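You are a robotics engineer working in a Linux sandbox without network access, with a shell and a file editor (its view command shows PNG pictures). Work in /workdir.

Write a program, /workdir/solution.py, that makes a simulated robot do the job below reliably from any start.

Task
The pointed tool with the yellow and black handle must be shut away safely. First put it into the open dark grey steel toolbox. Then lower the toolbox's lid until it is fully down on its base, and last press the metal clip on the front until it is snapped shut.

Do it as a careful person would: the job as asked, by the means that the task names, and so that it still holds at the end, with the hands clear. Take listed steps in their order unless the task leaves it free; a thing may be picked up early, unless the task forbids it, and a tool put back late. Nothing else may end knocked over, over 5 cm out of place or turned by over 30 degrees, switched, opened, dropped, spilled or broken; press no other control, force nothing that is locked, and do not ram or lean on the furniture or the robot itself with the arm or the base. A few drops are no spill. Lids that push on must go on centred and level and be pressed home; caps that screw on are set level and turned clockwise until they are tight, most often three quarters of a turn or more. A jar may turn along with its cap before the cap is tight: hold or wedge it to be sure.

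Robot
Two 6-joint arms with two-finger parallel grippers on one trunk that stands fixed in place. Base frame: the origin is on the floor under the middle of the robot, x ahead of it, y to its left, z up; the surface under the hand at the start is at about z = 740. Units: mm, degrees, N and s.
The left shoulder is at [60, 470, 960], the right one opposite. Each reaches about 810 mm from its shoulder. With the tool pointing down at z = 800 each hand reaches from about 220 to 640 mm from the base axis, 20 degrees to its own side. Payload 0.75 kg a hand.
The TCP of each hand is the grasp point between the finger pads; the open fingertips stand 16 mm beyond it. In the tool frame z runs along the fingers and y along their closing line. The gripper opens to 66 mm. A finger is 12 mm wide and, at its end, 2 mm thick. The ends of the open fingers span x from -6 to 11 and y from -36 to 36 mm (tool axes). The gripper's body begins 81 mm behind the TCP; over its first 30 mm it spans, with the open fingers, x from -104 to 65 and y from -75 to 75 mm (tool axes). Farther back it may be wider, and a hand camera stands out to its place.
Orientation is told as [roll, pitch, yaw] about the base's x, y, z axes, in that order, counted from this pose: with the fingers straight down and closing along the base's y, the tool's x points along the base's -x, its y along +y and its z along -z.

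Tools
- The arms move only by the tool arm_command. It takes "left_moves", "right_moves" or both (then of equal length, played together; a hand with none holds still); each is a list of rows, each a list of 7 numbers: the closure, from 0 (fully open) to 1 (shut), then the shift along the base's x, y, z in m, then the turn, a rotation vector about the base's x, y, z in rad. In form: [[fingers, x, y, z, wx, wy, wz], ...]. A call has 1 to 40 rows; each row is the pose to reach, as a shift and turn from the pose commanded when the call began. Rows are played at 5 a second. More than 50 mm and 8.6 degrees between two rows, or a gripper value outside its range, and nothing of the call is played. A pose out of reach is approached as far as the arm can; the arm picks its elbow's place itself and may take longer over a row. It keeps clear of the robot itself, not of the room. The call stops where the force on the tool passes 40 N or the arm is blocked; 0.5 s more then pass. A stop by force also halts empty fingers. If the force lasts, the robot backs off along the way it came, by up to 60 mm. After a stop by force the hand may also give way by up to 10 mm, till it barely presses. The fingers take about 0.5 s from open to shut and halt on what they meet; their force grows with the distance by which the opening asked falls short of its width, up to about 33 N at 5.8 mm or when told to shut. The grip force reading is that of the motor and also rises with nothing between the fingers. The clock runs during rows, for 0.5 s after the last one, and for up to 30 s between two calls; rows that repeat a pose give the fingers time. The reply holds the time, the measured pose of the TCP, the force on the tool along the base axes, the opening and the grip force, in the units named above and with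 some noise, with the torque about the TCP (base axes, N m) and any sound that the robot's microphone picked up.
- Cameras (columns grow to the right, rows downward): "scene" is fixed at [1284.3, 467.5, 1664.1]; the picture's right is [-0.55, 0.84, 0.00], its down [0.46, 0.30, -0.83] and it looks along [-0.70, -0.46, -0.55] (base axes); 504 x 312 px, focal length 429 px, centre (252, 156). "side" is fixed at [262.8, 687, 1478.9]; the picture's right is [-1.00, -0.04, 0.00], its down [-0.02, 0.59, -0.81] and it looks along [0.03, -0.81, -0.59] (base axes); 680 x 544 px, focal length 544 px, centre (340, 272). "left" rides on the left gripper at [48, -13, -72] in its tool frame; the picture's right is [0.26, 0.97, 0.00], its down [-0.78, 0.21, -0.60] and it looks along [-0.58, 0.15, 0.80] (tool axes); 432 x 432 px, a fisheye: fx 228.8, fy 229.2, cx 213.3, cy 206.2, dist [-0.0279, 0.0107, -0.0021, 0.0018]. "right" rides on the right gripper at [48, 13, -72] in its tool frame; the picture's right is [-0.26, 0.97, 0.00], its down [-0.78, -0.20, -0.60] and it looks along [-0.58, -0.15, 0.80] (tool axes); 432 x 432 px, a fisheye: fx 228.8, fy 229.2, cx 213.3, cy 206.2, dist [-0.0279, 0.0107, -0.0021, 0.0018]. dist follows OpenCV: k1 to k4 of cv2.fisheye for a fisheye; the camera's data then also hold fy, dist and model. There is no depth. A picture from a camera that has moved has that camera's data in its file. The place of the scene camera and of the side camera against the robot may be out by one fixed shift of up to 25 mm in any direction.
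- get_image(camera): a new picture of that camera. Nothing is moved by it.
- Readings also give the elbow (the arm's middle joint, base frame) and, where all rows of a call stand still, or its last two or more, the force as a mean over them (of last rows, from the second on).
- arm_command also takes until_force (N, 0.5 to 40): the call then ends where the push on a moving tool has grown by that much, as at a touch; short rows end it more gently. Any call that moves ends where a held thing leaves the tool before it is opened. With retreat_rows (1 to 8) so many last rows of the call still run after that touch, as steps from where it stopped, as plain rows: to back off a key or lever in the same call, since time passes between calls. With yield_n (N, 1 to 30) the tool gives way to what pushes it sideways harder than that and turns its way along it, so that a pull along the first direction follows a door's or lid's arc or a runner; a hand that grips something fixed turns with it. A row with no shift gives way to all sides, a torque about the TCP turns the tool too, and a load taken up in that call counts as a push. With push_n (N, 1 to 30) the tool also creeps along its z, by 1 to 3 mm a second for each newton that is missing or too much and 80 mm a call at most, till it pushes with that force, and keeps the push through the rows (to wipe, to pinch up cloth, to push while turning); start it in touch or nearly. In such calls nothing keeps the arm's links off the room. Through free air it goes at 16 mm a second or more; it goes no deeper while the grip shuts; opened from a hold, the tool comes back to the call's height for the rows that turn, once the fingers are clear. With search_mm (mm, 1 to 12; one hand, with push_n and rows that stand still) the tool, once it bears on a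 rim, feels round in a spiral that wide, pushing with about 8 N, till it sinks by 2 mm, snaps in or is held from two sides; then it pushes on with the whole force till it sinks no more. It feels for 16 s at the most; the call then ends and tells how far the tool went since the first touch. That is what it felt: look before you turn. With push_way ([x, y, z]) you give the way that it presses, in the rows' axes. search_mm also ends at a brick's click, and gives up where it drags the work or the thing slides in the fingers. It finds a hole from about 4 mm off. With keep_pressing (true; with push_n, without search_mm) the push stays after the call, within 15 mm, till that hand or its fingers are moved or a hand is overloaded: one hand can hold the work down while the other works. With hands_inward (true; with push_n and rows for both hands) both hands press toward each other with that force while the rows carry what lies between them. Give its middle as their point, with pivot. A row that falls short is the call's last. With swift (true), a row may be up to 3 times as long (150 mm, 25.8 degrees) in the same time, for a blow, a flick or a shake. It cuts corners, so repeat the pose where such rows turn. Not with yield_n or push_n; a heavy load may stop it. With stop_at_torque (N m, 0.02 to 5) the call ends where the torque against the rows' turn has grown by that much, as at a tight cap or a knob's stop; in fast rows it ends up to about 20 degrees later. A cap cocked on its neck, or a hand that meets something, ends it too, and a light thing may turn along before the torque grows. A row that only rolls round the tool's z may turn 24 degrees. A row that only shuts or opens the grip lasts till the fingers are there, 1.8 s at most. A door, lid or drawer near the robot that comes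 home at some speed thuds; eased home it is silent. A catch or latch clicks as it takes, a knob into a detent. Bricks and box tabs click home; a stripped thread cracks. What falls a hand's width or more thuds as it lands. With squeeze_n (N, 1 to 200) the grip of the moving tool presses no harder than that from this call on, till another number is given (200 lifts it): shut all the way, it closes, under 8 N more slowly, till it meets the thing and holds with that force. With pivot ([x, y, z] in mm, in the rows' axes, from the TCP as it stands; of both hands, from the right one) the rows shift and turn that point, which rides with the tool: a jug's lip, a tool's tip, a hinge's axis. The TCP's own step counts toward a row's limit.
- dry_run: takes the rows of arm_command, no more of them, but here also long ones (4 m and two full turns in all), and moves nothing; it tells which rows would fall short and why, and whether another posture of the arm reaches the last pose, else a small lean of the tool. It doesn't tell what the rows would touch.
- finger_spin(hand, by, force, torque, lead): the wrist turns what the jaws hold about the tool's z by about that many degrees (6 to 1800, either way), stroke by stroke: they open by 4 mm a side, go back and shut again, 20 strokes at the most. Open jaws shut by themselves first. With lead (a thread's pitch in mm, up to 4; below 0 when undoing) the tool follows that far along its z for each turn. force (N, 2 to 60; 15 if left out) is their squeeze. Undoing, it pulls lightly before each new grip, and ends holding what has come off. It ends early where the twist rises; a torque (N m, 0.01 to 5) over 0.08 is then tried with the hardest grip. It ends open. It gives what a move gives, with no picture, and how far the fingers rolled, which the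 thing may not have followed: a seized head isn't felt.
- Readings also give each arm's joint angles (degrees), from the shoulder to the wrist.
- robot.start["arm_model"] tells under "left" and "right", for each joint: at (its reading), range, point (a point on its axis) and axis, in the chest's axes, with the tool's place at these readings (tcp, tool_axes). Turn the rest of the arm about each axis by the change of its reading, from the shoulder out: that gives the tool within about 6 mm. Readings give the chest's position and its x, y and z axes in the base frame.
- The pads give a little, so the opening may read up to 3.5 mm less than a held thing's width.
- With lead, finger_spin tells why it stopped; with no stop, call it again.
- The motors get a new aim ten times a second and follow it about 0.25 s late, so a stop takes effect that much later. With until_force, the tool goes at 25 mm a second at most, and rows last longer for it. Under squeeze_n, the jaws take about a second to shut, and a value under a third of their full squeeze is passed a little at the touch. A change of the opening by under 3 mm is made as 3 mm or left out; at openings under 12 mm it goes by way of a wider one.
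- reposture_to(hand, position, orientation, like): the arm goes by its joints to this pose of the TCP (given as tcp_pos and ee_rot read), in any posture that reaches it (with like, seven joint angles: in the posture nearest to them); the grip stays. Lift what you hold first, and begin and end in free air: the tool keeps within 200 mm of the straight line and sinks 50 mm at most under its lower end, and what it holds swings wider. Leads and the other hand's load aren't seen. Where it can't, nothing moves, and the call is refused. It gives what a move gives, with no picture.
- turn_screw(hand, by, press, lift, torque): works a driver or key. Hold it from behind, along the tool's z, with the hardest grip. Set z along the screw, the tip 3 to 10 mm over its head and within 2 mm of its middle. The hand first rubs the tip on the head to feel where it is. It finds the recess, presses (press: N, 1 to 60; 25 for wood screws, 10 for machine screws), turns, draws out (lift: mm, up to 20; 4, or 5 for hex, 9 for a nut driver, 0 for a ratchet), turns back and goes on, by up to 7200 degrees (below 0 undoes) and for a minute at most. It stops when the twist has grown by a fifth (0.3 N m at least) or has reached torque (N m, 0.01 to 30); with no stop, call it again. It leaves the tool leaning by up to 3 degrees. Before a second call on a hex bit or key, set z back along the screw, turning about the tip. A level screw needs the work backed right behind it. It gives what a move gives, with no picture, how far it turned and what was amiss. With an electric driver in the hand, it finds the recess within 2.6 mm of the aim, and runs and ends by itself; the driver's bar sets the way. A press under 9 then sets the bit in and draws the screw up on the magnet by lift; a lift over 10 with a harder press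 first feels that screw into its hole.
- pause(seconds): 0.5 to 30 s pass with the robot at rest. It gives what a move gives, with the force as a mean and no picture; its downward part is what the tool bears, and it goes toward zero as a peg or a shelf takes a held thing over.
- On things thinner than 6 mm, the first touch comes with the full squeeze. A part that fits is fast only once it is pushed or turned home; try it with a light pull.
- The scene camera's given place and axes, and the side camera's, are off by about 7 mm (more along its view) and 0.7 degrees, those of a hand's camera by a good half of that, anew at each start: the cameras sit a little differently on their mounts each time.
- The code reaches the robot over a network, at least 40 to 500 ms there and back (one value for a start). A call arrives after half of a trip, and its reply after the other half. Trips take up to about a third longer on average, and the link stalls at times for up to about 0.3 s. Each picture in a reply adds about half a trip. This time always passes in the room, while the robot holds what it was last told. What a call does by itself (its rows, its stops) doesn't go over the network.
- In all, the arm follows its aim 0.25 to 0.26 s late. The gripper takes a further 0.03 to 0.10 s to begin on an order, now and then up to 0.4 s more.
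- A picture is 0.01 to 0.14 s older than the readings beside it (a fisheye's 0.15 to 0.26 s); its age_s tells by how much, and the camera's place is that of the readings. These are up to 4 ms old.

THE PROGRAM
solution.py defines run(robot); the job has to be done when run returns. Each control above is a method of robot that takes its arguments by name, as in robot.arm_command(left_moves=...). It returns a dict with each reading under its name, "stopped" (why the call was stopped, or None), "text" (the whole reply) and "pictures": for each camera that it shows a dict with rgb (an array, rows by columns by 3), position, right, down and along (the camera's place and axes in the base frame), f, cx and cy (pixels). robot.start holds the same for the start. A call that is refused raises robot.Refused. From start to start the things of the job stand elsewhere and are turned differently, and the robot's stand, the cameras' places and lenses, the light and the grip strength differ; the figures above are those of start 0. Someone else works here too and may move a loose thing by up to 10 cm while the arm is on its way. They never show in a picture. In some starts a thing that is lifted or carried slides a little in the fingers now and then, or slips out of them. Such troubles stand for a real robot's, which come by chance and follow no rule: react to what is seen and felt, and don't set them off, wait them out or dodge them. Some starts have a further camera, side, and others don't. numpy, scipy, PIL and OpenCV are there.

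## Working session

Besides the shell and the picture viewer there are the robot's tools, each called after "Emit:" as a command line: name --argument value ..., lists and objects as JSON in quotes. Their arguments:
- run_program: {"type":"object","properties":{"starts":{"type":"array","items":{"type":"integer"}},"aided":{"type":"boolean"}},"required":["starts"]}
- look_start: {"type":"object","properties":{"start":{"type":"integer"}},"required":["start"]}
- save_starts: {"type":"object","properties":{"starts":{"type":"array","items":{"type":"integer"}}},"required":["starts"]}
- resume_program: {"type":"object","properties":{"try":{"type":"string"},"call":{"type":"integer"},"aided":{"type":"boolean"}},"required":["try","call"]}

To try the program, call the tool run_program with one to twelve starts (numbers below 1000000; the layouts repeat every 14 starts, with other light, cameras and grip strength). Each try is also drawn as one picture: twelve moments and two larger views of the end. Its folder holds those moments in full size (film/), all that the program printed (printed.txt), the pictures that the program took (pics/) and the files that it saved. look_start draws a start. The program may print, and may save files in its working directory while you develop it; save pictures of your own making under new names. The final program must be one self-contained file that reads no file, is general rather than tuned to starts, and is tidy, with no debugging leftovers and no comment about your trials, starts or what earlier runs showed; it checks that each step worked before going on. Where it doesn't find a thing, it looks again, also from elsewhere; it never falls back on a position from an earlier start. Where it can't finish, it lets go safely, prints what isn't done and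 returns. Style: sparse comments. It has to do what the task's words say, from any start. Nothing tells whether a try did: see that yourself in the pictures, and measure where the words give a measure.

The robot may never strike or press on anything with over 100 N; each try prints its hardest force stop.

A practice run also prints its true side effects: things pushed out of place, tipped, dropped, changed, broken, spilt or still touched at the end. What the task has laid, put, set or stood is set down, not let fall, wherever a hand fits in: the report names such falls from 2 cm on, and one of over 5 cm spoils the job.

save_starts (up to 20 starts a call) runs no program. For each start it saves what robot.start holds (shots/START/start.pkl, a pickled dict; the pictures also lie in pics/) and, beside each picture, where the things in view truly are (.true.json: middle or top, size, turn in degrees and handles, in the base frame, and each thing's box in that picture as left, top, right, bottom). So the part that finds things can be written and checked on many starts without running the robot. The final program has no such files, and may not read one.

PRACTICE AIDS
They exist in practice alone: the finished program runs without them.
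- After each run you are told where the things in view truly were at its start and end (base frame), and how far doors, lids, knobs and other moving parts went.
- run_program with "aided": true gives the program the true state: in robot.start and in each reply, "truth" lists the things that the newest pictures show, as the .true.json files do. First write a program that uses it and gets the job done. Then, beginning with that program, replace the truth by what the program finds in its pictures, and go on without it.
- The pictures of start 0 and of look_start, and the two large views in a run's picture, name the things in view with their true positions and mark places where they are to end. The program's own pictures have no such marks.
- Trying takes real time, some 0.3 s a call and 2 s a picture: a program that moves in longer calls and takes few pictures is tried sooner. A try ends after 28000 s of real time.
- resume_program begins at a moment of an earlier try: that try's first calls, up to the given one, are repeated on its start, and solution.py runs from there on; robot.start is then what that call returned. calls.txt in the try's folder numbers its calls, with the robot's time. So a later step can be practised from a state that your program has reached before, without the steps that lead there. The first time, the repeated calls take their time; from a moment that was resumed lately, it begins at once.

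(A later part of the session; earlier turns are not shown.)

```bash
cd /workdir && cat src/a_geom.py src/b_view.py
```

```text
import contextlib
import copy
import itertools

import cv2
import numpy as np
from scipy.optimize import least_squares
from scipy.spatial import ConvexHull
from scipy.spatial.transform import Rotation

TABLE = 740.0
AHEAD, LEFT, UP = np.eye(3)
DOWN = np.diag([-1.0, 1.0, -1.0])
rad = np.radians
norm = np.linalg.norm


class Failed(Exception):
    pass


# ---------------------------------------------------------------- geometry

def unit(v):
    return np.asarray(v, float) / norm(v, axis=-1, keepdims=True)


def rot(v):
    return Rotation.from_rotvec(v).as_matrix()


def rotvec(R):
    return Rotation.from_matrix(R).as_rotvec()


def frame(z, x):
    """Hand orientation with the fingers along z and the camera's side toward x."""
    z = unit(z)
    y = unit(np.cross(z, x))
    return np.column_stack([np.cross(y, z), y, z])


def astride(axis, z):
    """Hand orientation with the camera's side along axis and the fingers about along z."""
    y = unit(np.cross(z, axis))
    return np.column_stack([axis, y, np.cross(axis, y)])


def block(xs, ys, zs):
    return np.array(list(itertools.product(xs, ys, zs)), float)


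def faces(corners):
    return np.unique(ConvexHull(corners).equations.round(5), axis=0)


def hidden(points, eye, solids, grow=-1.0):
    """Which points a convex solid hides from the eye."""
    out = np.zeros(len(points), bool)
    for planes in solids:
        a = points @ planes[:, :3].T + planes[:, 3] - grow
        b = planes[:, :3] @ eye + planes[:, 3] - grow
        t = a / np.where(np.abs(a - b) < 1e-9, 1e-9, a - b)
        enter = np.where(a > 0, np.where(b > 0, 2, t), 0).max(1)
        leave = np.where(b > 0, t, 1).min(1)
        out |= enter < leave
    return out


def hand_parts(gap):
    """Corners of the gripper's convex parts in the tool frame."""
    parts = [block((-32, 26), (-75, 75), (-115, -81)), block((-104, -30), (-28, 28), (-135, -81)),
             block((-35, 35), (-35, 35), (-230, -111))]
    for side in (-1, 1):
        inner = gap / 2
        finger = np.vstack([block((-6, 11), (inner, inner + 2), (16,)),
                            block((-21, 22), (inner + 3, inner + 38), (-48, -81))])
        parts.append(finger * [1, side, 1])
    return parts


# Toolbox frame: origin under its middle, x from the front to the hinge, y to the left, z up.
HALF_X, HALF_Y, RIM, WALL = 105.0, 230.0, 135.0, 4.0
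LID_OPEN, LATCH_OPEN = 105.0, 70.0
LID_PROFILE = [(0, 0), (210, 0), (210, 22), (165, 55), (45, 55), (0, 22)]
LATCH_Y, LATCH_HALF = -66.0, 18.0


def on_lid(out, y, up, angle):
    c, s = np.cos(rad(angle)), np.sin(rad(angle))
    return np.array([HALF_X - out * c + up * s, y, RIM + 1 + out * s + up * c])


def on_latch(out, y, front, angle):
    c, s = np.cos(rad(angle)), np.sin(rad(angle))
    return np.array([-HALF_X - 3 - out * s - front * c, LATCH_Y + y, 60 + out * c - front * s])


def loop(corners):
    return list(zip(corners, list(corners[1:]) + [corners[0]]))


def along_lines(lines, step):
    points, ways = [], []
    for a, b in np.array(lines, float):
        n = max(2, int(norm(b - a) / step))
        points.append(a + (b - a) * ((np.arange(n) + 0.5) / n)[:, None])
        ways.append(np.tile(unit(b - a), (n, 1)))
    return np.vstack(points), np.vstack(ways)


def latch_lines(angle):
    w = LATCH_HALF
    plate = [(on_latch(0, y, 8, angle), on_latch(89, y, 8, angle)) for y in (-w, w)]
    return plate + loop([on_latch(91, y, f, angle) for y, f in ((-w, -2), (w, -2), (w, 18), (-w, 18))])


class Toolbox:
    def __init__(self, origin, yaw, lid=LID_OPEN, latch=LATCH_OPEN):
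        self.origin, self.yaw, self.lid, self.latch = np.array(origin, float), yaw, lid, latch
        self.R = rot(UP * yaw)
        self.lid_known = True

    def moved(self, shift, turn=0.0):
        box = copy.copy(self)
        box.origin, box.yaw, box.R = self.origin + shift, self.yaw + turn, rot(UP * (self.yaw + turn))
        return box

    def with_lid(self, angle):
        box = copy.copy(self)
        box.lid = angle
        return box

    def world(self, p):
        return np.asarray(p, float) @ self.R.T + self.origin

    def local(self, p):
        return (np.asarray(p, float) - self.origin) @ self.R

    def parts(self):
        X, Y, Z = (-HALF_X, HALF_X), (-HALF_Y, HALF_Y), (0, RIM)
        parts = [block(X, Y, (0, WALL))]
        for s in (-1, 1):
            parts.append(block((s * HALF_X, s * (HALF_X - WALL)), Y, Z))
            parts.append(block(X, (s * HALF_Y, s * (HALF_Y - WALL)), Z))
        parts.append(np.array([on_lid(out, y, up, self.lid) for out, up in LID_PROFILE for y in Y]))
        latch = block((0, 94), (-LATCH_HALF, LATCH_HALF), (5, 11))
        return parts + [np.array([on_latch(*p, self.latch) for p in latch])]

    def solids(self):
        return [faces(corners) for corners in self.parts()]

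    def obstacles(self):
        base = block((-HALF_X, HALF_X), (-HALF_Y, HALF_Y), (0, RIM))
        handle = [on_lid(*p, self.lid) for p in block((95, 115), (-65, 65), (55, 92))]
        lid, latch = self.parts()[-2:]
        if not self.lid_known:
            lid = np.vstack([self.with_lid(angle).parts()[-2] for angle in np.linspace(0, LID_OPEN, 6)])
        return [faces(self.world(corners)) for corners in (base, handle, lid, latch)]

    def outline(self, eye, step):
        """Points on the edges that show from the eye, and the edges' directions, in the box frame."""
        X, Y = HALF_X, HALF_Y
        plan = np.array([(-X, -Y), (-X, Y), (X, Y), (X, -Y)])
        lines = [((*p, 0), (*p, RIM)) for p in plan]
        lines += loop([(*p, 0) for p in plan]) + loop([(*p, RIM) for p in plan])
        lines += loop([(*(p - np.sign(p) * WALL), WALL) for p in plan])
        ends = [[on_lid(out, y, up, self.lid) for out, up in LID_PROFILE] for y in (-Y, Y)]
        lines += loop(ends[0]) + loop(ends[1]) + list(zip(*ends))[1:]
        small = loop([(-X, y, z) for y, z in ((-152, 7), (-28, 7), (-28, 27), (-152, 27))])
        small += latch_lines(self.latch)
        points, ways = (np.vstack(v) for v in zip(along_lines(lines, step), along_lines(small, step / 2)))
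        shown = ~hidden(points, self.local(eye), self.solids())
        return points[shown], ways[shown]


# ---------------------------------------------------------------- pictures

def disc(radius):
    return cv2.getStructuringElement(cv2.MORPH_ELLIPSE, (2 * radius + 1,) * 2)


def widened(image, spread):
    return cv2.GaussianBlur(cv2.dilate(image, disc(spread)), (0, 0), 0.7 * spread) if spread else image


class View:
    """A picture with its camera; for a hand camera also the hand's pose and opening."""
    BINS = 12

    def __init__(self, picture, hand=None, mount=(0, 0, 0)):
        self.rgb = np.asarray(picture["rgb"])
        self.eye = np.array(picture["position"], float)
        self.axes = np.array([picture[k] for k in ("right", "down", "along")], float)
        self.f = np.array([picture["f"], picture.get("fy", picture["f"])])
        self.centre = np.array([picture["cx"], picture["cy"]]) - 0.5
        self.bend = picture["dist"] if picture.get("model") == "fisheye" else None
        self.hand = hand
        if hand is not None:
            self.eye += hand[1] @ mount
        self.size = np.array(self.rgb.shape[1::-1])
        self._edges = {}

    def turn(self, tilt):
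        """Turns the hand and its camera about the TCP."""
        p, R, gap = self.hand
        self.eye, self.axes, self.hand = p + tilt @ (self.eye - p), self.axes @ tilt.T, (p, tilt @ R, gap)

    def _stretch(self, angle):
        return 1 + np.polyval([*self.bend[::-1], 0], angle ** 2)

    def pixels(self, points):
        q = (points - self.eye) @ self.axes.T
        if self.bend is None:
            return self.centre + self.f * q[..., :2] / np.maximum(q[..., 2:], 1)
        r = norm(q[..., :2], axis=-1, keepdims=True) + 1e-9
        angle = np.arctan2(r, q[..., 2:])
        return self.centre + self.f * q[..., :2] / r * angle * self._stretch(angle)

    def rays(self, pixels):
        xy = (np.asarray(pixels, float) - self.centre) / self.f
        r = norm(xy, axis=-1, keepdims=True) + 1e-9
        angle = np.arctan(r) if self.bend is None else r
        if self.bend is not None:
            for _ in range(6):
                angle = r / self._stretch(angle)
        return np.concatenate([xy / r * np.sin(angle), np.cos(angle)], -1) @ self.axes

    def sees(self, points):
        px = self.pixels(points)
        ok = ((px > 2) & (px < self.size - 3)).all(-1)
        if self.hand is not None:
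            p, R, gap = self.hand
            ok &= norm((px - self.centre) / self.f, axis=-1) < 0.98
            ok &= ~hidden((points - p) @ R, (self.eye - p) @ R, [faces(c) for c in hand_parts(gap)], 3)
        return ok

    def edges(self, spread=0):
        """Edge strength from 0 to 1 for each direction of the edge's normal."""
        if spread not in self._edges:
            if spread:
                maps = [widened(m, spread) for m in self.edges()]
            else:
                r, g, b = cv2.split(np.log(cv2.GaussianBlur(self.rgb.astype(np.float32), (0, 0), 0.8) + 20))
                tones = cv2.merge([(r + g + b) / 3, r - g, 0.7 * (g - b)])
                gx, gy = (cv2.Sobel(tones, -1, *d, scale=0.125) for d in ((1, 0), (0, 1)))
                angles = np.arange(self.BINS) * np.pi / self.BINS
                slope = [np.sqrt(cv2.GaussianBlur(((gx * np.cos(a) + gy * np.sin(a)) ** 2).sum(2), (0, 0), 0.7))
                         for a in angles]
                maps = []
                for i, across in enumerate(slope):
                    lengthwise = slope[i - self.BINS // 2]
                    maps.append(np.maximum(across - 1.5 * lengthwise, 0) / (across + 0.025))
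            self._edges[spread] = np.array(maps, np.float32)
        return self._edges[spread]

    def trace(self, points, ways):
        """Pixels of edge points, their normals in the picture and the normals' bins."""
        px = self.pixels(points)
        way = self.pixels(points + ways) - px
        angle = np.arctan2(way[..., 0], -way[..., 1])
        bins = np.rint(angle / np.pi * self.BINS).astype(int) % self.BINS
        return px, np.stack([np.cos(angle), np.sin(angle)], -1), bins

    def edge_at(self, px, bins, spread=0):
        at = np.clip(px, 0, self.size - 1.001)
        x, y = at[..., 0].astype(int), at[..., 1].astype(int)
        u, v = at[..., 0] - x, at[..., 1] - y
        m = self.edges(spread)
        value = ((m[bins, y, x] * (1 - u) + m[bins, y, x + 1] * u) * (1 - v)
                 + (m[bins, y + 1, x] * (1 - u) + m[bins, y + 1, x + 1] * u) * v)
        return value * (at == px).all(-1)

    def match(self, points, ways, spread=0):
        px, _, bins = self.trace(points, ways)
        return self.edge_at(px, bins, spread).mean(-1)


# ---------------------------------------------------------------- finding the toolbox

CELL = 5.0


def displaced(points, ways, pivot, move):
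    """Turns by move[3:] about the pivot and shifts by move[:3]; move may be a batch."""
    R = np.swapaxes(rot(move[..., 3:]), -1, -2)
    return (points - pivot) @ R + pivot + move[..., None, :3], ways @ R


def shown_edges(view, box, pivot, move, step):
    back = rot(-move[3:])
    points, ways = box.outline(back @ (view.eye - pivot - move[:3]) + pivot, step)
    points, ways = box.world(points), ways @ box.R.T
    ok = view.sees(displaced(points, ways, pivot, move)[0])
    return points[ok], ways[ok]


def snap(view, points, ways, pivot, move, sigma):
    """Pulls the model's edges onto the picture's."""
    for reach in (6, 4, 3, 2, 2):
        px, normals, bins = view.trace(*displaced(points, ways, pivot, move))
        steps = np.arange(-reach, reach + 0.1, 0.5)
        found = view.edge_at(px[:, None] + normals[:, None] * steps[:, None], bins[:, None])
        weight = found ** 4 * np.exp(-(steps / reach) ** 2)
        near = np.abs(steps - steps[weight.argmax(1)][:, None]) <= 1.5
        offset = (weight * near) @ steps / ((weight * near).sum(1) + 1e-9)
        trust = (found * near).max(1) ** 2
        nudged = view.pixels(displaced(points, ways, pivot, move + 0.01 * np.diag(sigma))[0])
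        J = (((nudged - px) * normals).sum(-1) / 0.01).T
        change = np.zeros(6)
        for _ in range(5):
            w = trust / (1 + ((offset - J @ change) / (0.3 * reach)) ** 2) ** 2 / 2
            change = np.linalg.solve(J.T * w @ J + np.eye(6), J.T * w @ offset - move / sigma)
        move = move + change * sigma
    return move


def fit_box(view, box, pivot, sigma, samples):
    """The displacement, within about sigma, that lays the box model on the picture, and its score."""
    random = np.random.default_rng(0)
    points, ways = shown_edges(view, box, pivot, np.zeros(6), 20)
    if len(points) < 25:
        return np.zeros(6), 0.0
    moves = np.zeros((1, 6))
    if samples:
        for spread, width, keep in ((6, 1.0, 100), (4, 0.3, 60), (2, 0.15, 40)):
            moves = moves[np.arange(samples) % len(moves)] + random.normal(size=(samples, 6)) * sigma * width
            score = view.match(*displaced(points, ways, pivot, moves), spread) - 0.002 * ((moves / sigma) ** 2).sum(1)
            moves = moves[np.argsort(-score)[:keep]]
        moves = moves[:36:3]
    points, ways = shown_edges(view, box, pivot, moves[0], 10)
    moves = np.array([snap(view, points, ways, pivot, m, sigma) for m in moves])
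    score = view.match(*displaced(points, ways, pivot, moves)) - 0.002 * ((moves / sigma) ** 2).sum(1)
    move = moves[score.argmax()]
    points, ways = shown_edges(view, box, pivot, move, 6)
    move = snap(view, points, ways, pivot, move, sigma)
    return move, view.match(*displaced(points, ways, pivot, move))


def search_box(view, was=None):
    """Score and place of the toolbox: near where it was, or else anywhere ahead of the robot."""
    places = block(np.arange(300, 720, 12), np.arange(-400, 330, 12), (TABLE,))
    yaws, lid, latch = rad(np.arange(-75, 76, 4)), LID_OPEN, LATCH_OPEN
    if was is not None:
        places = places[norm(places - was.origin, axis=1) < 140]
        yaws, lid, latch = was.yaw + rad(np.arange(-32, 33, 4)), was.lid, was.latch
    guesses = []
    for yaw in yaws:
        box = Toolbox(places.mean(0), yaw, lid, latch)
        points, ways = box.outline(view.eye, 30)
        score = view.match(places[:, None] + points @ box.R.T, ways @ box.R.T, 2)
        guesses.append((score.max(), places[score.argmax()], yaw))
    found = []
    for _, place, yaw in sorted(guesses, key=lambda g: -g[0])[:6]:
        box = Toolbox(place, yaw, lid, latch)
        move, score = fit_box(view, box, place + UP * RIM, np.r_[20, 20, 15, rad([0.8, 0.8, 3])], 300)
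        found.append((score, box.moved(move[:3], move[5])))
    return max(found, key=lambda f: f[0])


def refit_box(view, box, doubt):
    """The box as it lies against this hand's readings, the hand's angular error, and the score."""
    move, score = fit_box(view, box, view.hand[0], np.r_[[doubt] * 3, rad([3.5] * 3)], 2500)
    tilt = rot(-move[3:])
    return box.moved(tilt @ move[:3]), tilt, score


def lid_angle(view, box):
    def score(angle):
        return view.match(*shown_edges(view, box.with_lid(angle), box.origin, np.zeros(6), 8), 1)

    return max([0, *np.arange(15, LID_OPEN + 1, 1.5)], key=score)


def latch_angle(view, box):
    shifts = block((-3, 0, 3), np.arange(-4, 5, 2), (0,))[:, None]

    def score(angle):
        points, ways = along_lines(latch_lines(angle), 3)
        points, ways = box.world(points + shifts), ways @ box.R.T
        px, _, bins = view.trace(points, ways)
        lengths = norm(view.pixels(points + ways) - px, axis=-1)
        return np.average(view.edge_at(px, bins, 1), axis=1, weights=lengths).max()

    return max(np.arange(0.0, 90, 2), key=score)


def floor_room(view, box):
    """For each cell of the box's floor, the signed distance to the things that lie there."""
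    xs, ys = np.arange(-HALF_X, HALF_X, CELL), np.arange(-HALF_Y, HALF_Y, CELL)
    cells = block(xs + CELL / 2, ys + CELL / 2, (WALL + 2,))
    shown = view.sees(box.world(cells)) & ~hidden(cells, box.local(view.eye), box.solids(), 1.5)
    px = np.clip(np.rint(view.pixels(box.world(cells))), 0, view.size - 1).astype(int)
    tone = np.log(cv2.GaussianBlur(view.rgb.astype(np.float32), (0, 0), 1.0)[px[:, 1], px[:, 0]] + 20)
    tone = np.column_stack([tone.mean(1), tone - tone.mean(1, keepdims=True)])
    tone -= np.median(tone[shown], axis=0) if shown.any() else 0
    taken = shown & ((tone[:, 0] > 0.55) | (np.ptp(tone[:, 1:], axis=1) > 0.3))
    outside, inside = (cv2.distanceTransform(np.uint8(m).reshape(len(xs), -1), cv2.DIST_L2, 5) for m in (~taken, taken))
    room = (outside - inside) * CELL
    return np.where(shown.reshape(room.shape), room, np.minimum(room, 16))


# ---------------------------------------------------------------- finding the fingers

FINGER_EDGES = np.array([[(6.4, 0.3, 16), (-0.6, 0.3, 16)], [(-0.6, 0.3, 16), (-21.6, 5.6, -45.6)],
                         [(8.6, 3, 15.5), (18.1, 22.5, -30.8)], [(0.3, 2.6, -8.3), (-16.1, 7, -55.4)]])
FINGER_HOLES = block((12.7, 0.8, -11.1), (7.9,), (-62.3,))


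def fit_mount(view):
    """How far the hand's camera sits off its given place (tool axes), from the open fingers, and the score."""
    p, R, gap = view.hand
    edges, holes = (np.vstack([(part + LEFT * gap / 2) * [1, side, 1] for side in (1, -1)]) @ R.T + p
                    for part in (FINGER_EDGES, FINGER_HOLES))
    points, ways = along_lines(edges, 3)
    grey = np.log(view.rgb.astype(np.float32).mean(2) + 10)
    filled = cv2.morphologyEx(cv2.GaussianBlur(grey, (0, 0), 1.2), cv2.MORPH_CLOSE, disc(6))
    dark = cv2.GaussianBlur(filled - grey, (0, 0), 1.5).clip(0)
    dark /= dark + 0.25
    sigma = np.r_[5, 5, 5, rad([0.25] * 3)]
    random, moves = np.random.default_rng(0), np.zeros((1, 6))
    for spread, width, samples, keep in ((4, 1, 4000, 100), (2, 0.2, 2000, 50), (1, 0.08, 1000, 20), (0, 0.04, 500, 1)):
        moves = moves[np.arange(samples) % len(moves)] + random.normal(size=(samples, 6)) * sigma * width
        px = np.float32(view.pixels(displaced(holes, holes, view.eye, moves)[0]))
        score = (view.match(*displaced(points, 0.3 * ways, view.eye, moves), spread)
                 + 0.7 * cv2.remap(widened(dark, spread), px, None, cv2.INTER_LINEAR).mean(1)
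                 - 0.003 * ((moves / sigma) ** 2).sum(1))
        moves = moves[np.argsort(-score)[:keep]]
    return -moves[0, :3] @ R, score.max()


# ---------------------------------------------------------------- finding the tool

HANDLE_RADIUS, CAP_LENGTH, CAP_SPAN, TIP = 11.5, 18.0, 72.0, 105.0


def yellow_spots(view):
    """Direction and solid angle of each yellow patch."""
    r, g, b = cv2.split(cv2.GaussianBlur(view.rgb.astype(np.float32), (0, 0), 0.7))
    yellow = (np.minimum(r, g) - b - 0.5 * np.abs(r - g)) / (np.maximum(r, g) + 15)
    _, labels, stats, _ = cv2.connectedComponentsWithStats((yellow > 0.19).astype(np.uint8))
    spots = []
    for i in np.flatnonzero(stats[1:, cv2.CC_STAT_AREA] >= 6) + 1:
        ys, xs = np.nonzero(labels == i)
        peak = np.percentile(yellow[ys, xs], 85)
        if peak > 0.26:
            px = np.column_stack([xs, ys])[yellow[ys, xs] > 0.5 * peak]
            rays = view.rays(px)
            areas = norm(np.cross(view.rays(px + [1, 0]) - rays, view.rays(px + [0, 1]) - rays), axis=1)
            spots.append((unit(areas @ rays), areas.sum()))
    return spots


def cap_look(eye, centre, outward):
    """Direction and solid angle that a cap of the handle shows."""
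    across = frame(outward, outward[[1, 2, 0]] * [1, -1, 2] + 0.1)[:, :2]
    turn = np.linspace(0, 2 * np.pi, 32, endpoint=False)
    ring = np.column_stack([np.cos(turn), np.sin(turn)]) @ across.T
    points = centre + np.vstack([ring * HANDLE_RADIUS, outward * CAP_LENGTH / 2]) - eye
    facing = np.vstack([ring * 2 * CAP_LENGTH / len(turn), outward * HANDLE_RADIUS]) * np.pi * HANDLE_RADIUS
    areas = np.maximum(-(facing * points).sum(1), 0) / norm(points, axis=1) ** 3 + 1e-12
    return unit(areas @ unit(points)), areas.sum()


def lying(height, doubt):
    return lambda middle, axis: [(middle[2] - height) / doubt, axis[2] / 0.08]


def near(place, way, doubt, turn):
    return lambda middle, axis: [*(middle - place) / doubt, *np.cross(axis, way) / rad(turn)]


def held(hand, place, way):
    p, R = hand
    return lambda middle, axis: [*((middle - p) @ R - place) / [20, 1.5, 8], *np.cross(axis @ R, way) / rad([2, 15, 2])]


def find_tool(view, prior):
    """The handle that best fits the picture and the prior, as (middle, direction to the tip, cost), or None."""
    grey = cv2.GaussianBlur(view.rgb.astype(np.float32).max(2), (0, 0), 0.7)
    pixel = 1 / view.f[0]
    spots = [(ray, area, view.eye + ray * np.sqrt(430 / area)) for ray, area in yellow_spots(view)]
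    best = None
    for pair in itertools.combinations(spots, 2):
        (ray0, area0, at0), (ray1, area1, at1) = pair
        depth = CAP_SPAN / norm(ray0 - ray1)
        if not (0.06 < area0 / area1 < 16 and 0.3 < norm((at0 + at1) / 2 - view.eye) / depth < 2.5):
            continue
        slack = 0.6 * pixel + 0.6 / depth
        spread = 0.07 + 1.2 * pixel / np.sqrt(min(area0, area1))

        def misfit(x):
            axis = unit(x[3:])
            out = [[10 * (norm(x[3:]) - 1)], prior(x[:3], axis)]
            for (ray, area, _), side in zip(pair, (-1, 1)):
                seen, size = cap_look(view.eye, x[:3] + side * axis * CAP_SPAN / 2, side * axis)
                lack = np.log((np.sqrt(size) + pixel) ** 2 / area) / spread
                # Glare or a finger may take away part of a cap.
                out += [(seen - ray) / slack, [min(lack, np.arcsinh(lack))]]
            return np.concatenate(out)

        way = unit(ray1 - ray0) if norm(at1 - at0) > 130 else unit(at1 - at0)
        fit = least_squares(misfit, np.r_[(at0 + at1) / 2, way], x_scale=[20, 20, 20, 0.3, 0.3, 0.3], max_nfev=25)
        middle, axis = fit.x[:3], unit(fit.x[3:])
        facing = np.cross(axis, unit(np.cross(view.eye - middle, axis))) * HANDLE_RADIUS
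        line = view.pixels(middle + facing + np.array([-36, 36, -16, -8, 0, 8, 16])[:, None] * axis)
        tone = grey[tuple(np.clip(np.rint(line), 0, view.size - 1).astype(int).T[::-1])]
        dark = np.median(tone[2:]) / tone[:2].max()
        cost = 2 * fit.cost + (max(dark - 0.45, 0) / 0.08) ** 2
        if cost < (best[2] if best else 16):
            best = middle, axis * shaft_side(view, middle, axis), cost
    return best


def shaft_side(view, middle, axis):
    """1 if the shaft leaves the handle along axis, -1 if against it."""
    across = unit(np.cross(axis, middle - view.eye))
    scores = []
    for side in (1, -1):
        line = middle + side * np.linspace(52, 84, 12)[:, None] * axis
        scores.append(max(view.match(np.vstack([line + (s - 3) * across, line + (s + 3) * across]), axis)
                          for s in np.arange(-3, 3.1)))
    return 1 if scores[0] >= scores[1] else -1
```

```bash
cd /workdir && cat src/c_arm.py
```

```text
# ---------------------------------------------------------------- the arms

CAMERA_BODY = block((20, 66), (-35, 35), (-112, -58))
TABLE_TOP = faces(block((-900, 1500), (-1500, 1500), (0, TABLE)))
PLATFORM = faces(block((-400, 185), (-700, 700), (0, 835)))


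def skin(gap):
    """Points all over the hand, in the tool frame."""
    parts = hand_parts(gap) + [CAMERA_BODY]
    lines = [pair for corners in parts for pair in itertools.combinations(corners, 2)]
    return np.vstack(parts + [along_lines(lines, 28)[0]])


def clearance(points, solids):
    return min((points @ planes[:, :3].T + planes[:, 3]).max(1).min() for planes in solids)


def over(value, limit, scale):
    return (np.maximum(value - limit, 0) / scale) ** 2


def tip_depth(R, gap):
    """How far the lowest corner of the fingertips lies under the TCP."""
    return -(block((-6, 11), (-gap / 2 - 2, gap / 2 + 2), (16,)) @ R[2]).min()


def backed(pose, by):
    return pose[0] - by * pose[1][:, 2], pose[1]


def raised(pose, by):
    return pose[0] + by * UP, pose[1]


class Arm:
    JOINTS = [0, 1, 3, 4, 5, 6]

    def __init__(self, robot, name):
        self.robot, self.name = robot, name
        model = robot.start["arm_model"][name]
        chest = np.array(robot.start["chest position"])
        self.zero, self.limits = rad(model["at"])[self.JOINTS], rad(model["range"])[self.JOINTS]
        self.pivots = np.array(model["point"])[self.JOINTS] + chest
        self.axes = unit(np.array(model["axis"])[self.JOINTS])
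        self.zero_pose = np.array(model["tcp"]) + chest, frame(model["tool_axes"][2], model["tool_axes"][0])
        self.shoulder = self.pivots[1]
        self.side = np.sign(self.shoulder[1])
        self.other = None
        self.box = None  # the toolbox as it lies against this arm's readings
        self.tilt = np.eye(3)  # turns the orientation that is read into the true one
        self.tool = None  # middle and direction of the held tool, in the tool frame
        self.mount, self.mount_score = np.zeros(3), 0.45
        self.wound = np.zeros(3)  # how far the command lies beyond a hand that leans on something
        self.heard = ""
        self.withdrawn = True
        self.read(robot.start)
        self.grip = float(np.clip(1 - self.gap / 66, 0, 1))
        view = View(robot.start["pictures"][name])
        self.camera = (view.eye - self.p) @ self.R, view.axes @ self.R

    def read(self, reply):
        self.p = np.array(reply[self.name + "_tcp_pos"], float)
        self.R = Rotation.from_euler("xyz", reply[self.name + "_ee_rot"], degrees=True).as_matrix() @ DOWN
        self.q = rad(reply[self.name + "_joint angles"])[self.JOINTS]
        self.gap = reply[self.name + "_finger_gap"]
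        self.force = np.array(reply[self.name + "_contact_force"], float)

    @property
    def pose(self):
        return self.p, self.R

    def forward(self, q):
        R, shift, pivots, axes = np.eye(3), np.zeros(3), [], []
        for pivot, axis, turn in zip(self.pivots, self.axes, rot(self.axes * (q - self.zero)[:, None])):
            pivots.append(R @ pivot + shift)
            axes.append(R @ axis)
            shift, R = shift + R @ (pivot - turn @ pivot), R @ turn
        return R @ self.zero_pose[0] + shift, R @ self.zero_pose[1], np.array(pivots), np.array(axes)

    def stretch(self, pose):
        return norm(backed(pose, 200)[0] - self.shoulder)

    def within_reach(self, pose):
        """The pose, drawn in where it would straighten the elbow, which can lock there."""
        outward = unit(backed(pose, 200)[0] - self.shoulder)
        return pose[0] - outward * max(self.stretch(pose) - 585, 0), pose[1]

    def posture(self, pose, q=None):
        """Joint angles for a pose, or None."""
        if self.stretch(pose) > 602:
            return None
        q = np.r_[self.q[0], rad([10, 90]), self.q[3:]] if q is None else q
        for _ in range(50):
            p, R, pivots, axes = self.forward(q)
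            miss = np.r_[pose[0] - p, 200 * rotvec(pose[1] @ R.T)]
            if norm(miss) < 2:
                if q[4] < 0:
                    q = np.r_[q[:3], q[3] + np.pi, -q[4], q[5] + np.pi]
                q = (q + np.pi) % (2 * np.pi) - np.pi
                fine = (q > self.limits[:, 0] + 0.03).all() and (q < self.limits[:, 1] - 0.03).all() and q[4] > 0.2
                return q if fine else None
            J = np.vstack([np.cross(axes, p - pivots).T, 200 * axes.T])
            step = np.linalg.solve(J.T @ J + 100 * np.eye(6), J.T @ miss)
            q = q + step * min(1, 0.5 / np.abs(step).max())
        return None

    def strain(self, pose):
        """A cost that grows toward the end of the reach and toward the joints' limits."""
        q = self.posture(pose)
        if q is None:
            return np.inf
        room = np.degrees(min((q - self.limits[:, 0]).min(), (self.limits[:, 1] - q).min(), q[4] - 0.2))
        return over(self.stretch(pose), 500, 25) + over(25, room, 8)

    def solids(self):
        parts = [corners @ self.R.T + self.p for corners in hand_parts(self.gap) + [CAMERA_BODY]]
        joints = self.forward(self.q)[2][[1, 2, 4]]
        cube = block(*[(-30, 30)] * 3)
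        parts += [np.vstack([a + cube, b + cube]) for a, b in zip(joints, joints[1:])]
        return [faces(corners) for corners in parts]

    def route(self, pose):
        """Poses that lead to the given one through free air."""
        goal = self.posture(pose)
        if goal is None:
            raise Failed(f"the {self.name} arm cannot reach where it has to go")
        solids = [TABLE_TOP, PLATFORM, *self.box.obstacles(), *self.other.solids()]
        points = skin(66 if self.tool is None else self.gap)
        if self.tool is not None:
            points = np.vstack([points, self.tool[0] + np.linspace(-55, TIP, 9)[:, None] * self.tool[1]])
        shares = np.linspace(0, 1, 17)[1:-1]
        ends = [clearance(points @ R.T + p, solids) for p, R in (self.pose, pose)]
        wanted = np.minimum(45, np.minimum(ends[0] + 150 * shares, ends[1] + 150 * shares[::-1]) - 10)
        reach = np.maximum(self.stretch(self.pose) - 80 * shares, self.stretch(pose) - 80 * shares[::-1]).clip(560)
        turns = [self.forward(self.q + (goal - self.q) * s)[1] for s in shares]
        inward = unit((self.shoulder - (self.p + pose[0]) / 2) * [1, 1, 0])
        best = -25, None
        for lift, draw in sorted(itertools.product((0, 50, 110, 180, -50), (0, 60, 130, -60)), key=norm):
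            poses, q, spare = [], self.q, 0
            for s, R, want, most in zip(shares, turns, wanted, reach):
                p = self.p + (pose[0] - self.p) * s + np.sin(np.pi * s) ** 0.7 * (lift * UP + draw * inward)
                last, q = q, self.posture((p, R), q)
                if q is None or np.abs(q - last).max() > 0.8:
                    break
                poses.append((p, R))
                spare = min(spare, clearance(points @ R.T + p, solids) - want, most - self.stretch((p, R)))
            else:
                if spare > best[0] and np.abs(q - goal).max() < 0.8:
                    best = spare, poses + [pose]
                    if spare == 0:
                        break
        if best[1] is None:
            raise Failed(f"the {self.name} arm finds no free way")
        return best[1]

    def ran(self, reply):
        """Takes in the reply to a move, and tells whether the move ran to its end."""
        self.read(reply)
        self.other.read(reply)
        self.withdrawn = False
        self.heard += " ".join(line for line in reply["text"].splitlines() if line.startswith("heard"))
        for arm in (self, self.other):
            if arm.tool is not None and arm.gap < 12:
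                arm.tool = None
                raise Failed("the tool slipped out of the fingers")
        if reply["stopped"]:
            self.wound = self.other.wound = np.zeros(3)
        return not reply["stopped"]

    def move(self, *poses, grip=None, step=30, rest=2, **options):
        """Goes in straight lines through the poses. Tells whether the call ran to its end.

        Rows are taken from the measured pose, so the lead that the soft joints need is carried over.
        """
        self.grip = self.grip if grip is None else grip
        way = [self.pose]
        for p, R in map(self.within_reach, poses):
            p0, R0 = way[-1]
            turn = rotvec(R @ R0.T)
            n = int(max(norm(p - p0) / step, norm(turn) / rad(7))) + 1
            way += [(p0 + (p - p0) * i / n, rot(turn * i / n) @ R0) for i in range(1, n + 1)]
        way += [way[-1]] * rest
        for first in range(0, len(way) - 1, 40):
            (p0, R0), *part = way[first:first + 41]
            rows = [[self.grip, *((p - p0) / 1000).tolist(), *rotvec(R @ R0.T).tolist()] for p, R in part]
            if not self.ran(self.robot.arm_command(**{self.name + "_moves": rows}, **options)):
                return False
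        return True

    def settle(self, pose, within=3, tries=3):
        for _ in range(tries):
            if norm(self.p - pose[0]) < within and norm(rotvec(pose[1] @ self.R.T)) < rad(within / 2 + 0.5):
                break
            if not self.move(pose, step=12):
                break

    def go(self, pose, within=4, **options):
        if self.move(pose, **options):
            self.settle(pose, within)
        if norm(self.p - pose[0]) > 25:
            raise Failed(f"the {self.name} arm is held up")

    def travel(self, pose, within=10, grip=None):
        for _ in range(3):
            if not self.move(*self.route(pose), grip=grip, step=36):
                break
            if norm(self.p - pose[0]) < 45:
                return self.go(pose, within) if norm(self.p - pose[0]) > within else None
        raise Failed(f"the {self.name} arm is held up")

    def fingers(self, grip, squeeze=200):
        self.move(grip=grip, rest=6, squeeze_n=squeeze)

    def bear_down(self, force, most):
        """Sinks in short steps till the hand presses with that force. Tells whether it does."""
        lowest = self.p[2] - most
        for _ in range(16):
            step = min(6, 1.5 + (force - self.force[2]) / 2)
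            if self.force[2] > force or self.p[2] < lowest or not self.move(raised(self.pose, -step), step=4):
                break
        return self.force[2] > force

    def lean(self, place, force):
        """Pushes level at a place, by asking for as much more as the arm gives: little outward, much sideways."""
        outward = (self.p - self.shoulder) * [1, 1, 0]
        gives = np.array([0.5 * unit(outward), np.cross(UP, outward) / 340])
        goal = place + gives.T @ gives @ force
        through = self.move((goal - self.wound, self.R), step=140, swift=True)
        self.wound = (goal - self.p) * through
        return through

    def withdraw(self):
        """Lets go of anything but the tool and backs out of where the hand works."""
        if self.wound.any():
            self.move((self.p - 0.7 * self.wound, self.R))
            self.wound = np.zeros(3)
        if self.tool is None and self.grip > 0.4 and self.gap > 14:
            self.fingers(0.2)
        if not self.withdrawn:
            self.move(raised(self.pose, 110) if self.p[2] < TABLE + 120 else backed(self.pose, 80), step=20)
            self.withdrawn = True

    def look(self):
        picture = self.robot.get_image(camera=self.name)["pictures"][self.name]
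        view = View(picture)
        self.R = rot(rotvec(view.axes.T @ self.camera[1]))
        self.p = view.eye - self.R @ self.camera[0]
        hand = self.p, self.R, self.gap
        if self.gap > 60 and self.mount_score < 0.95:
            mount, score = fit_mount(View(picture, hand))
            if score > self.mount_score:
                self.mount, self.mount_score = mount, score
        return View(picture, hand, self.mount)

    def sight_box(self, doubt=12, lids=None, least=0.33):
        """Looks, and lays this arm's box on the picture. Gives the view, set right, and whether the box fits."""
        view = self.look()
        guesses = map(self.box.with_lid, lids or [self.box.lid])
        box, tilt, score = max((refit_box(view, guess, doubt) for guess in guesses), key=lambda fit: fit[2])
        fits = score > least and abs(box.origin[2] - TABLE) < 30 and norm(rotvec(tilt)) < rad(16)
        if fits:
            self.box, self.tilt = box, tilt
        self.other.box.lid = self.box.lid
        view.turn(self.tilt)
        return view, fits

    def aim(self, p, R):
        """The pose to ask for, so that the hand stands as given in the box frame."""
        return self.box.world(p), self.tilt.T @ self.box.R @ R

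    def shifted(self, *shifts):
        """The present pose, shifted along the box's axes."""
        return [(self.p + self.box.R @ shift, self.R) for shift in shifts]

    def pointing_at(self, target, back, side=None):
        """A pose that aims the fingers at a point from above, leaning as the reach needs."""
        outward = unit((target - self.shoulder) * [1, 1, 0])
        upright = frame(-UP, -outward if side is None else side)
        options = []
        for lean in range(0, 61, 10):
            pose = backed((target, rot(np.cross(outward, UP) * rad(lean)) @ upright), back)
            options.append(((lean / 15) ** 2, [pose], pose))
        return self.choose(options, "where it has to go")

    def easiest(self, options):
        """Of options (cost, poses, choice), the least sum of cost and strain, and its choice."""
        best = np.inf, None
        for cost, poses, choice in sorted(options, key=lambda option: option[0]):
            if cost + over(max(map(self.stretch, poses)), 500, 25) < best[0]:
                cost += max(map(self.strain, poses))
                if cost < best[0]:
                    best = cost, choice
        return best

    def choose(self, options, what):
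        choice = self.easiest(options)[1]
        if choice is None:
            raise Failed(f"the {self.name} arm cannot reach {what}")
        return choice

    def hold(self, middle, axis):
        self.tool = (middle - self.p) @ self.R * [1, 0, 1], unit(axis @ self.R * [1, 0, 1])

    def check_hold(self):
        """Measures how the tool lies in the fingers."""
        view = self.look()
        seen = find_tool(view, held(self.pose, *self.tool))
        if seen is not None:
            self.hold(seen[0], seen[1] * np.sign(seen[1] @ self.R @ self.tool[1]))

    def grasp(self, middle, axis):
        self.fingers(1.0)
        if not 16 < self.gap < 27:
            self.fingers(0.2)
            raise Failed(f"the {self.name} hand missed the tool")
        self.hold(middle, axis)

    def release(self, grip):
        self.tool = None
        self.fingers(grip)

    def laying(self, way, roll=0, pitch=0):
        """The hand's orientation, from above, in which the held tool points this level way."""
        return rot(way * rad(roll)) @ astride(way, -UP) @ rot(LEFT * rad(pitch)) @ astride(self.tool[1], UP).T

    def lay(self, pose, slack):
        """Lowers the tool from just above the pose till it bears, lets go and lifts the fingers off it."""
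        if self.move(raised(pose, 4), step=5):
            self.bear_down(11, self.p[2] - pose[0][2] + 8)
        if self.p[2] > pose[0][2] + slack:
            raise Failed("something is in the way of the tool")
        self.release(0.45)
        self.move(raised(self.pose, 35), step=10, rest=0)
```

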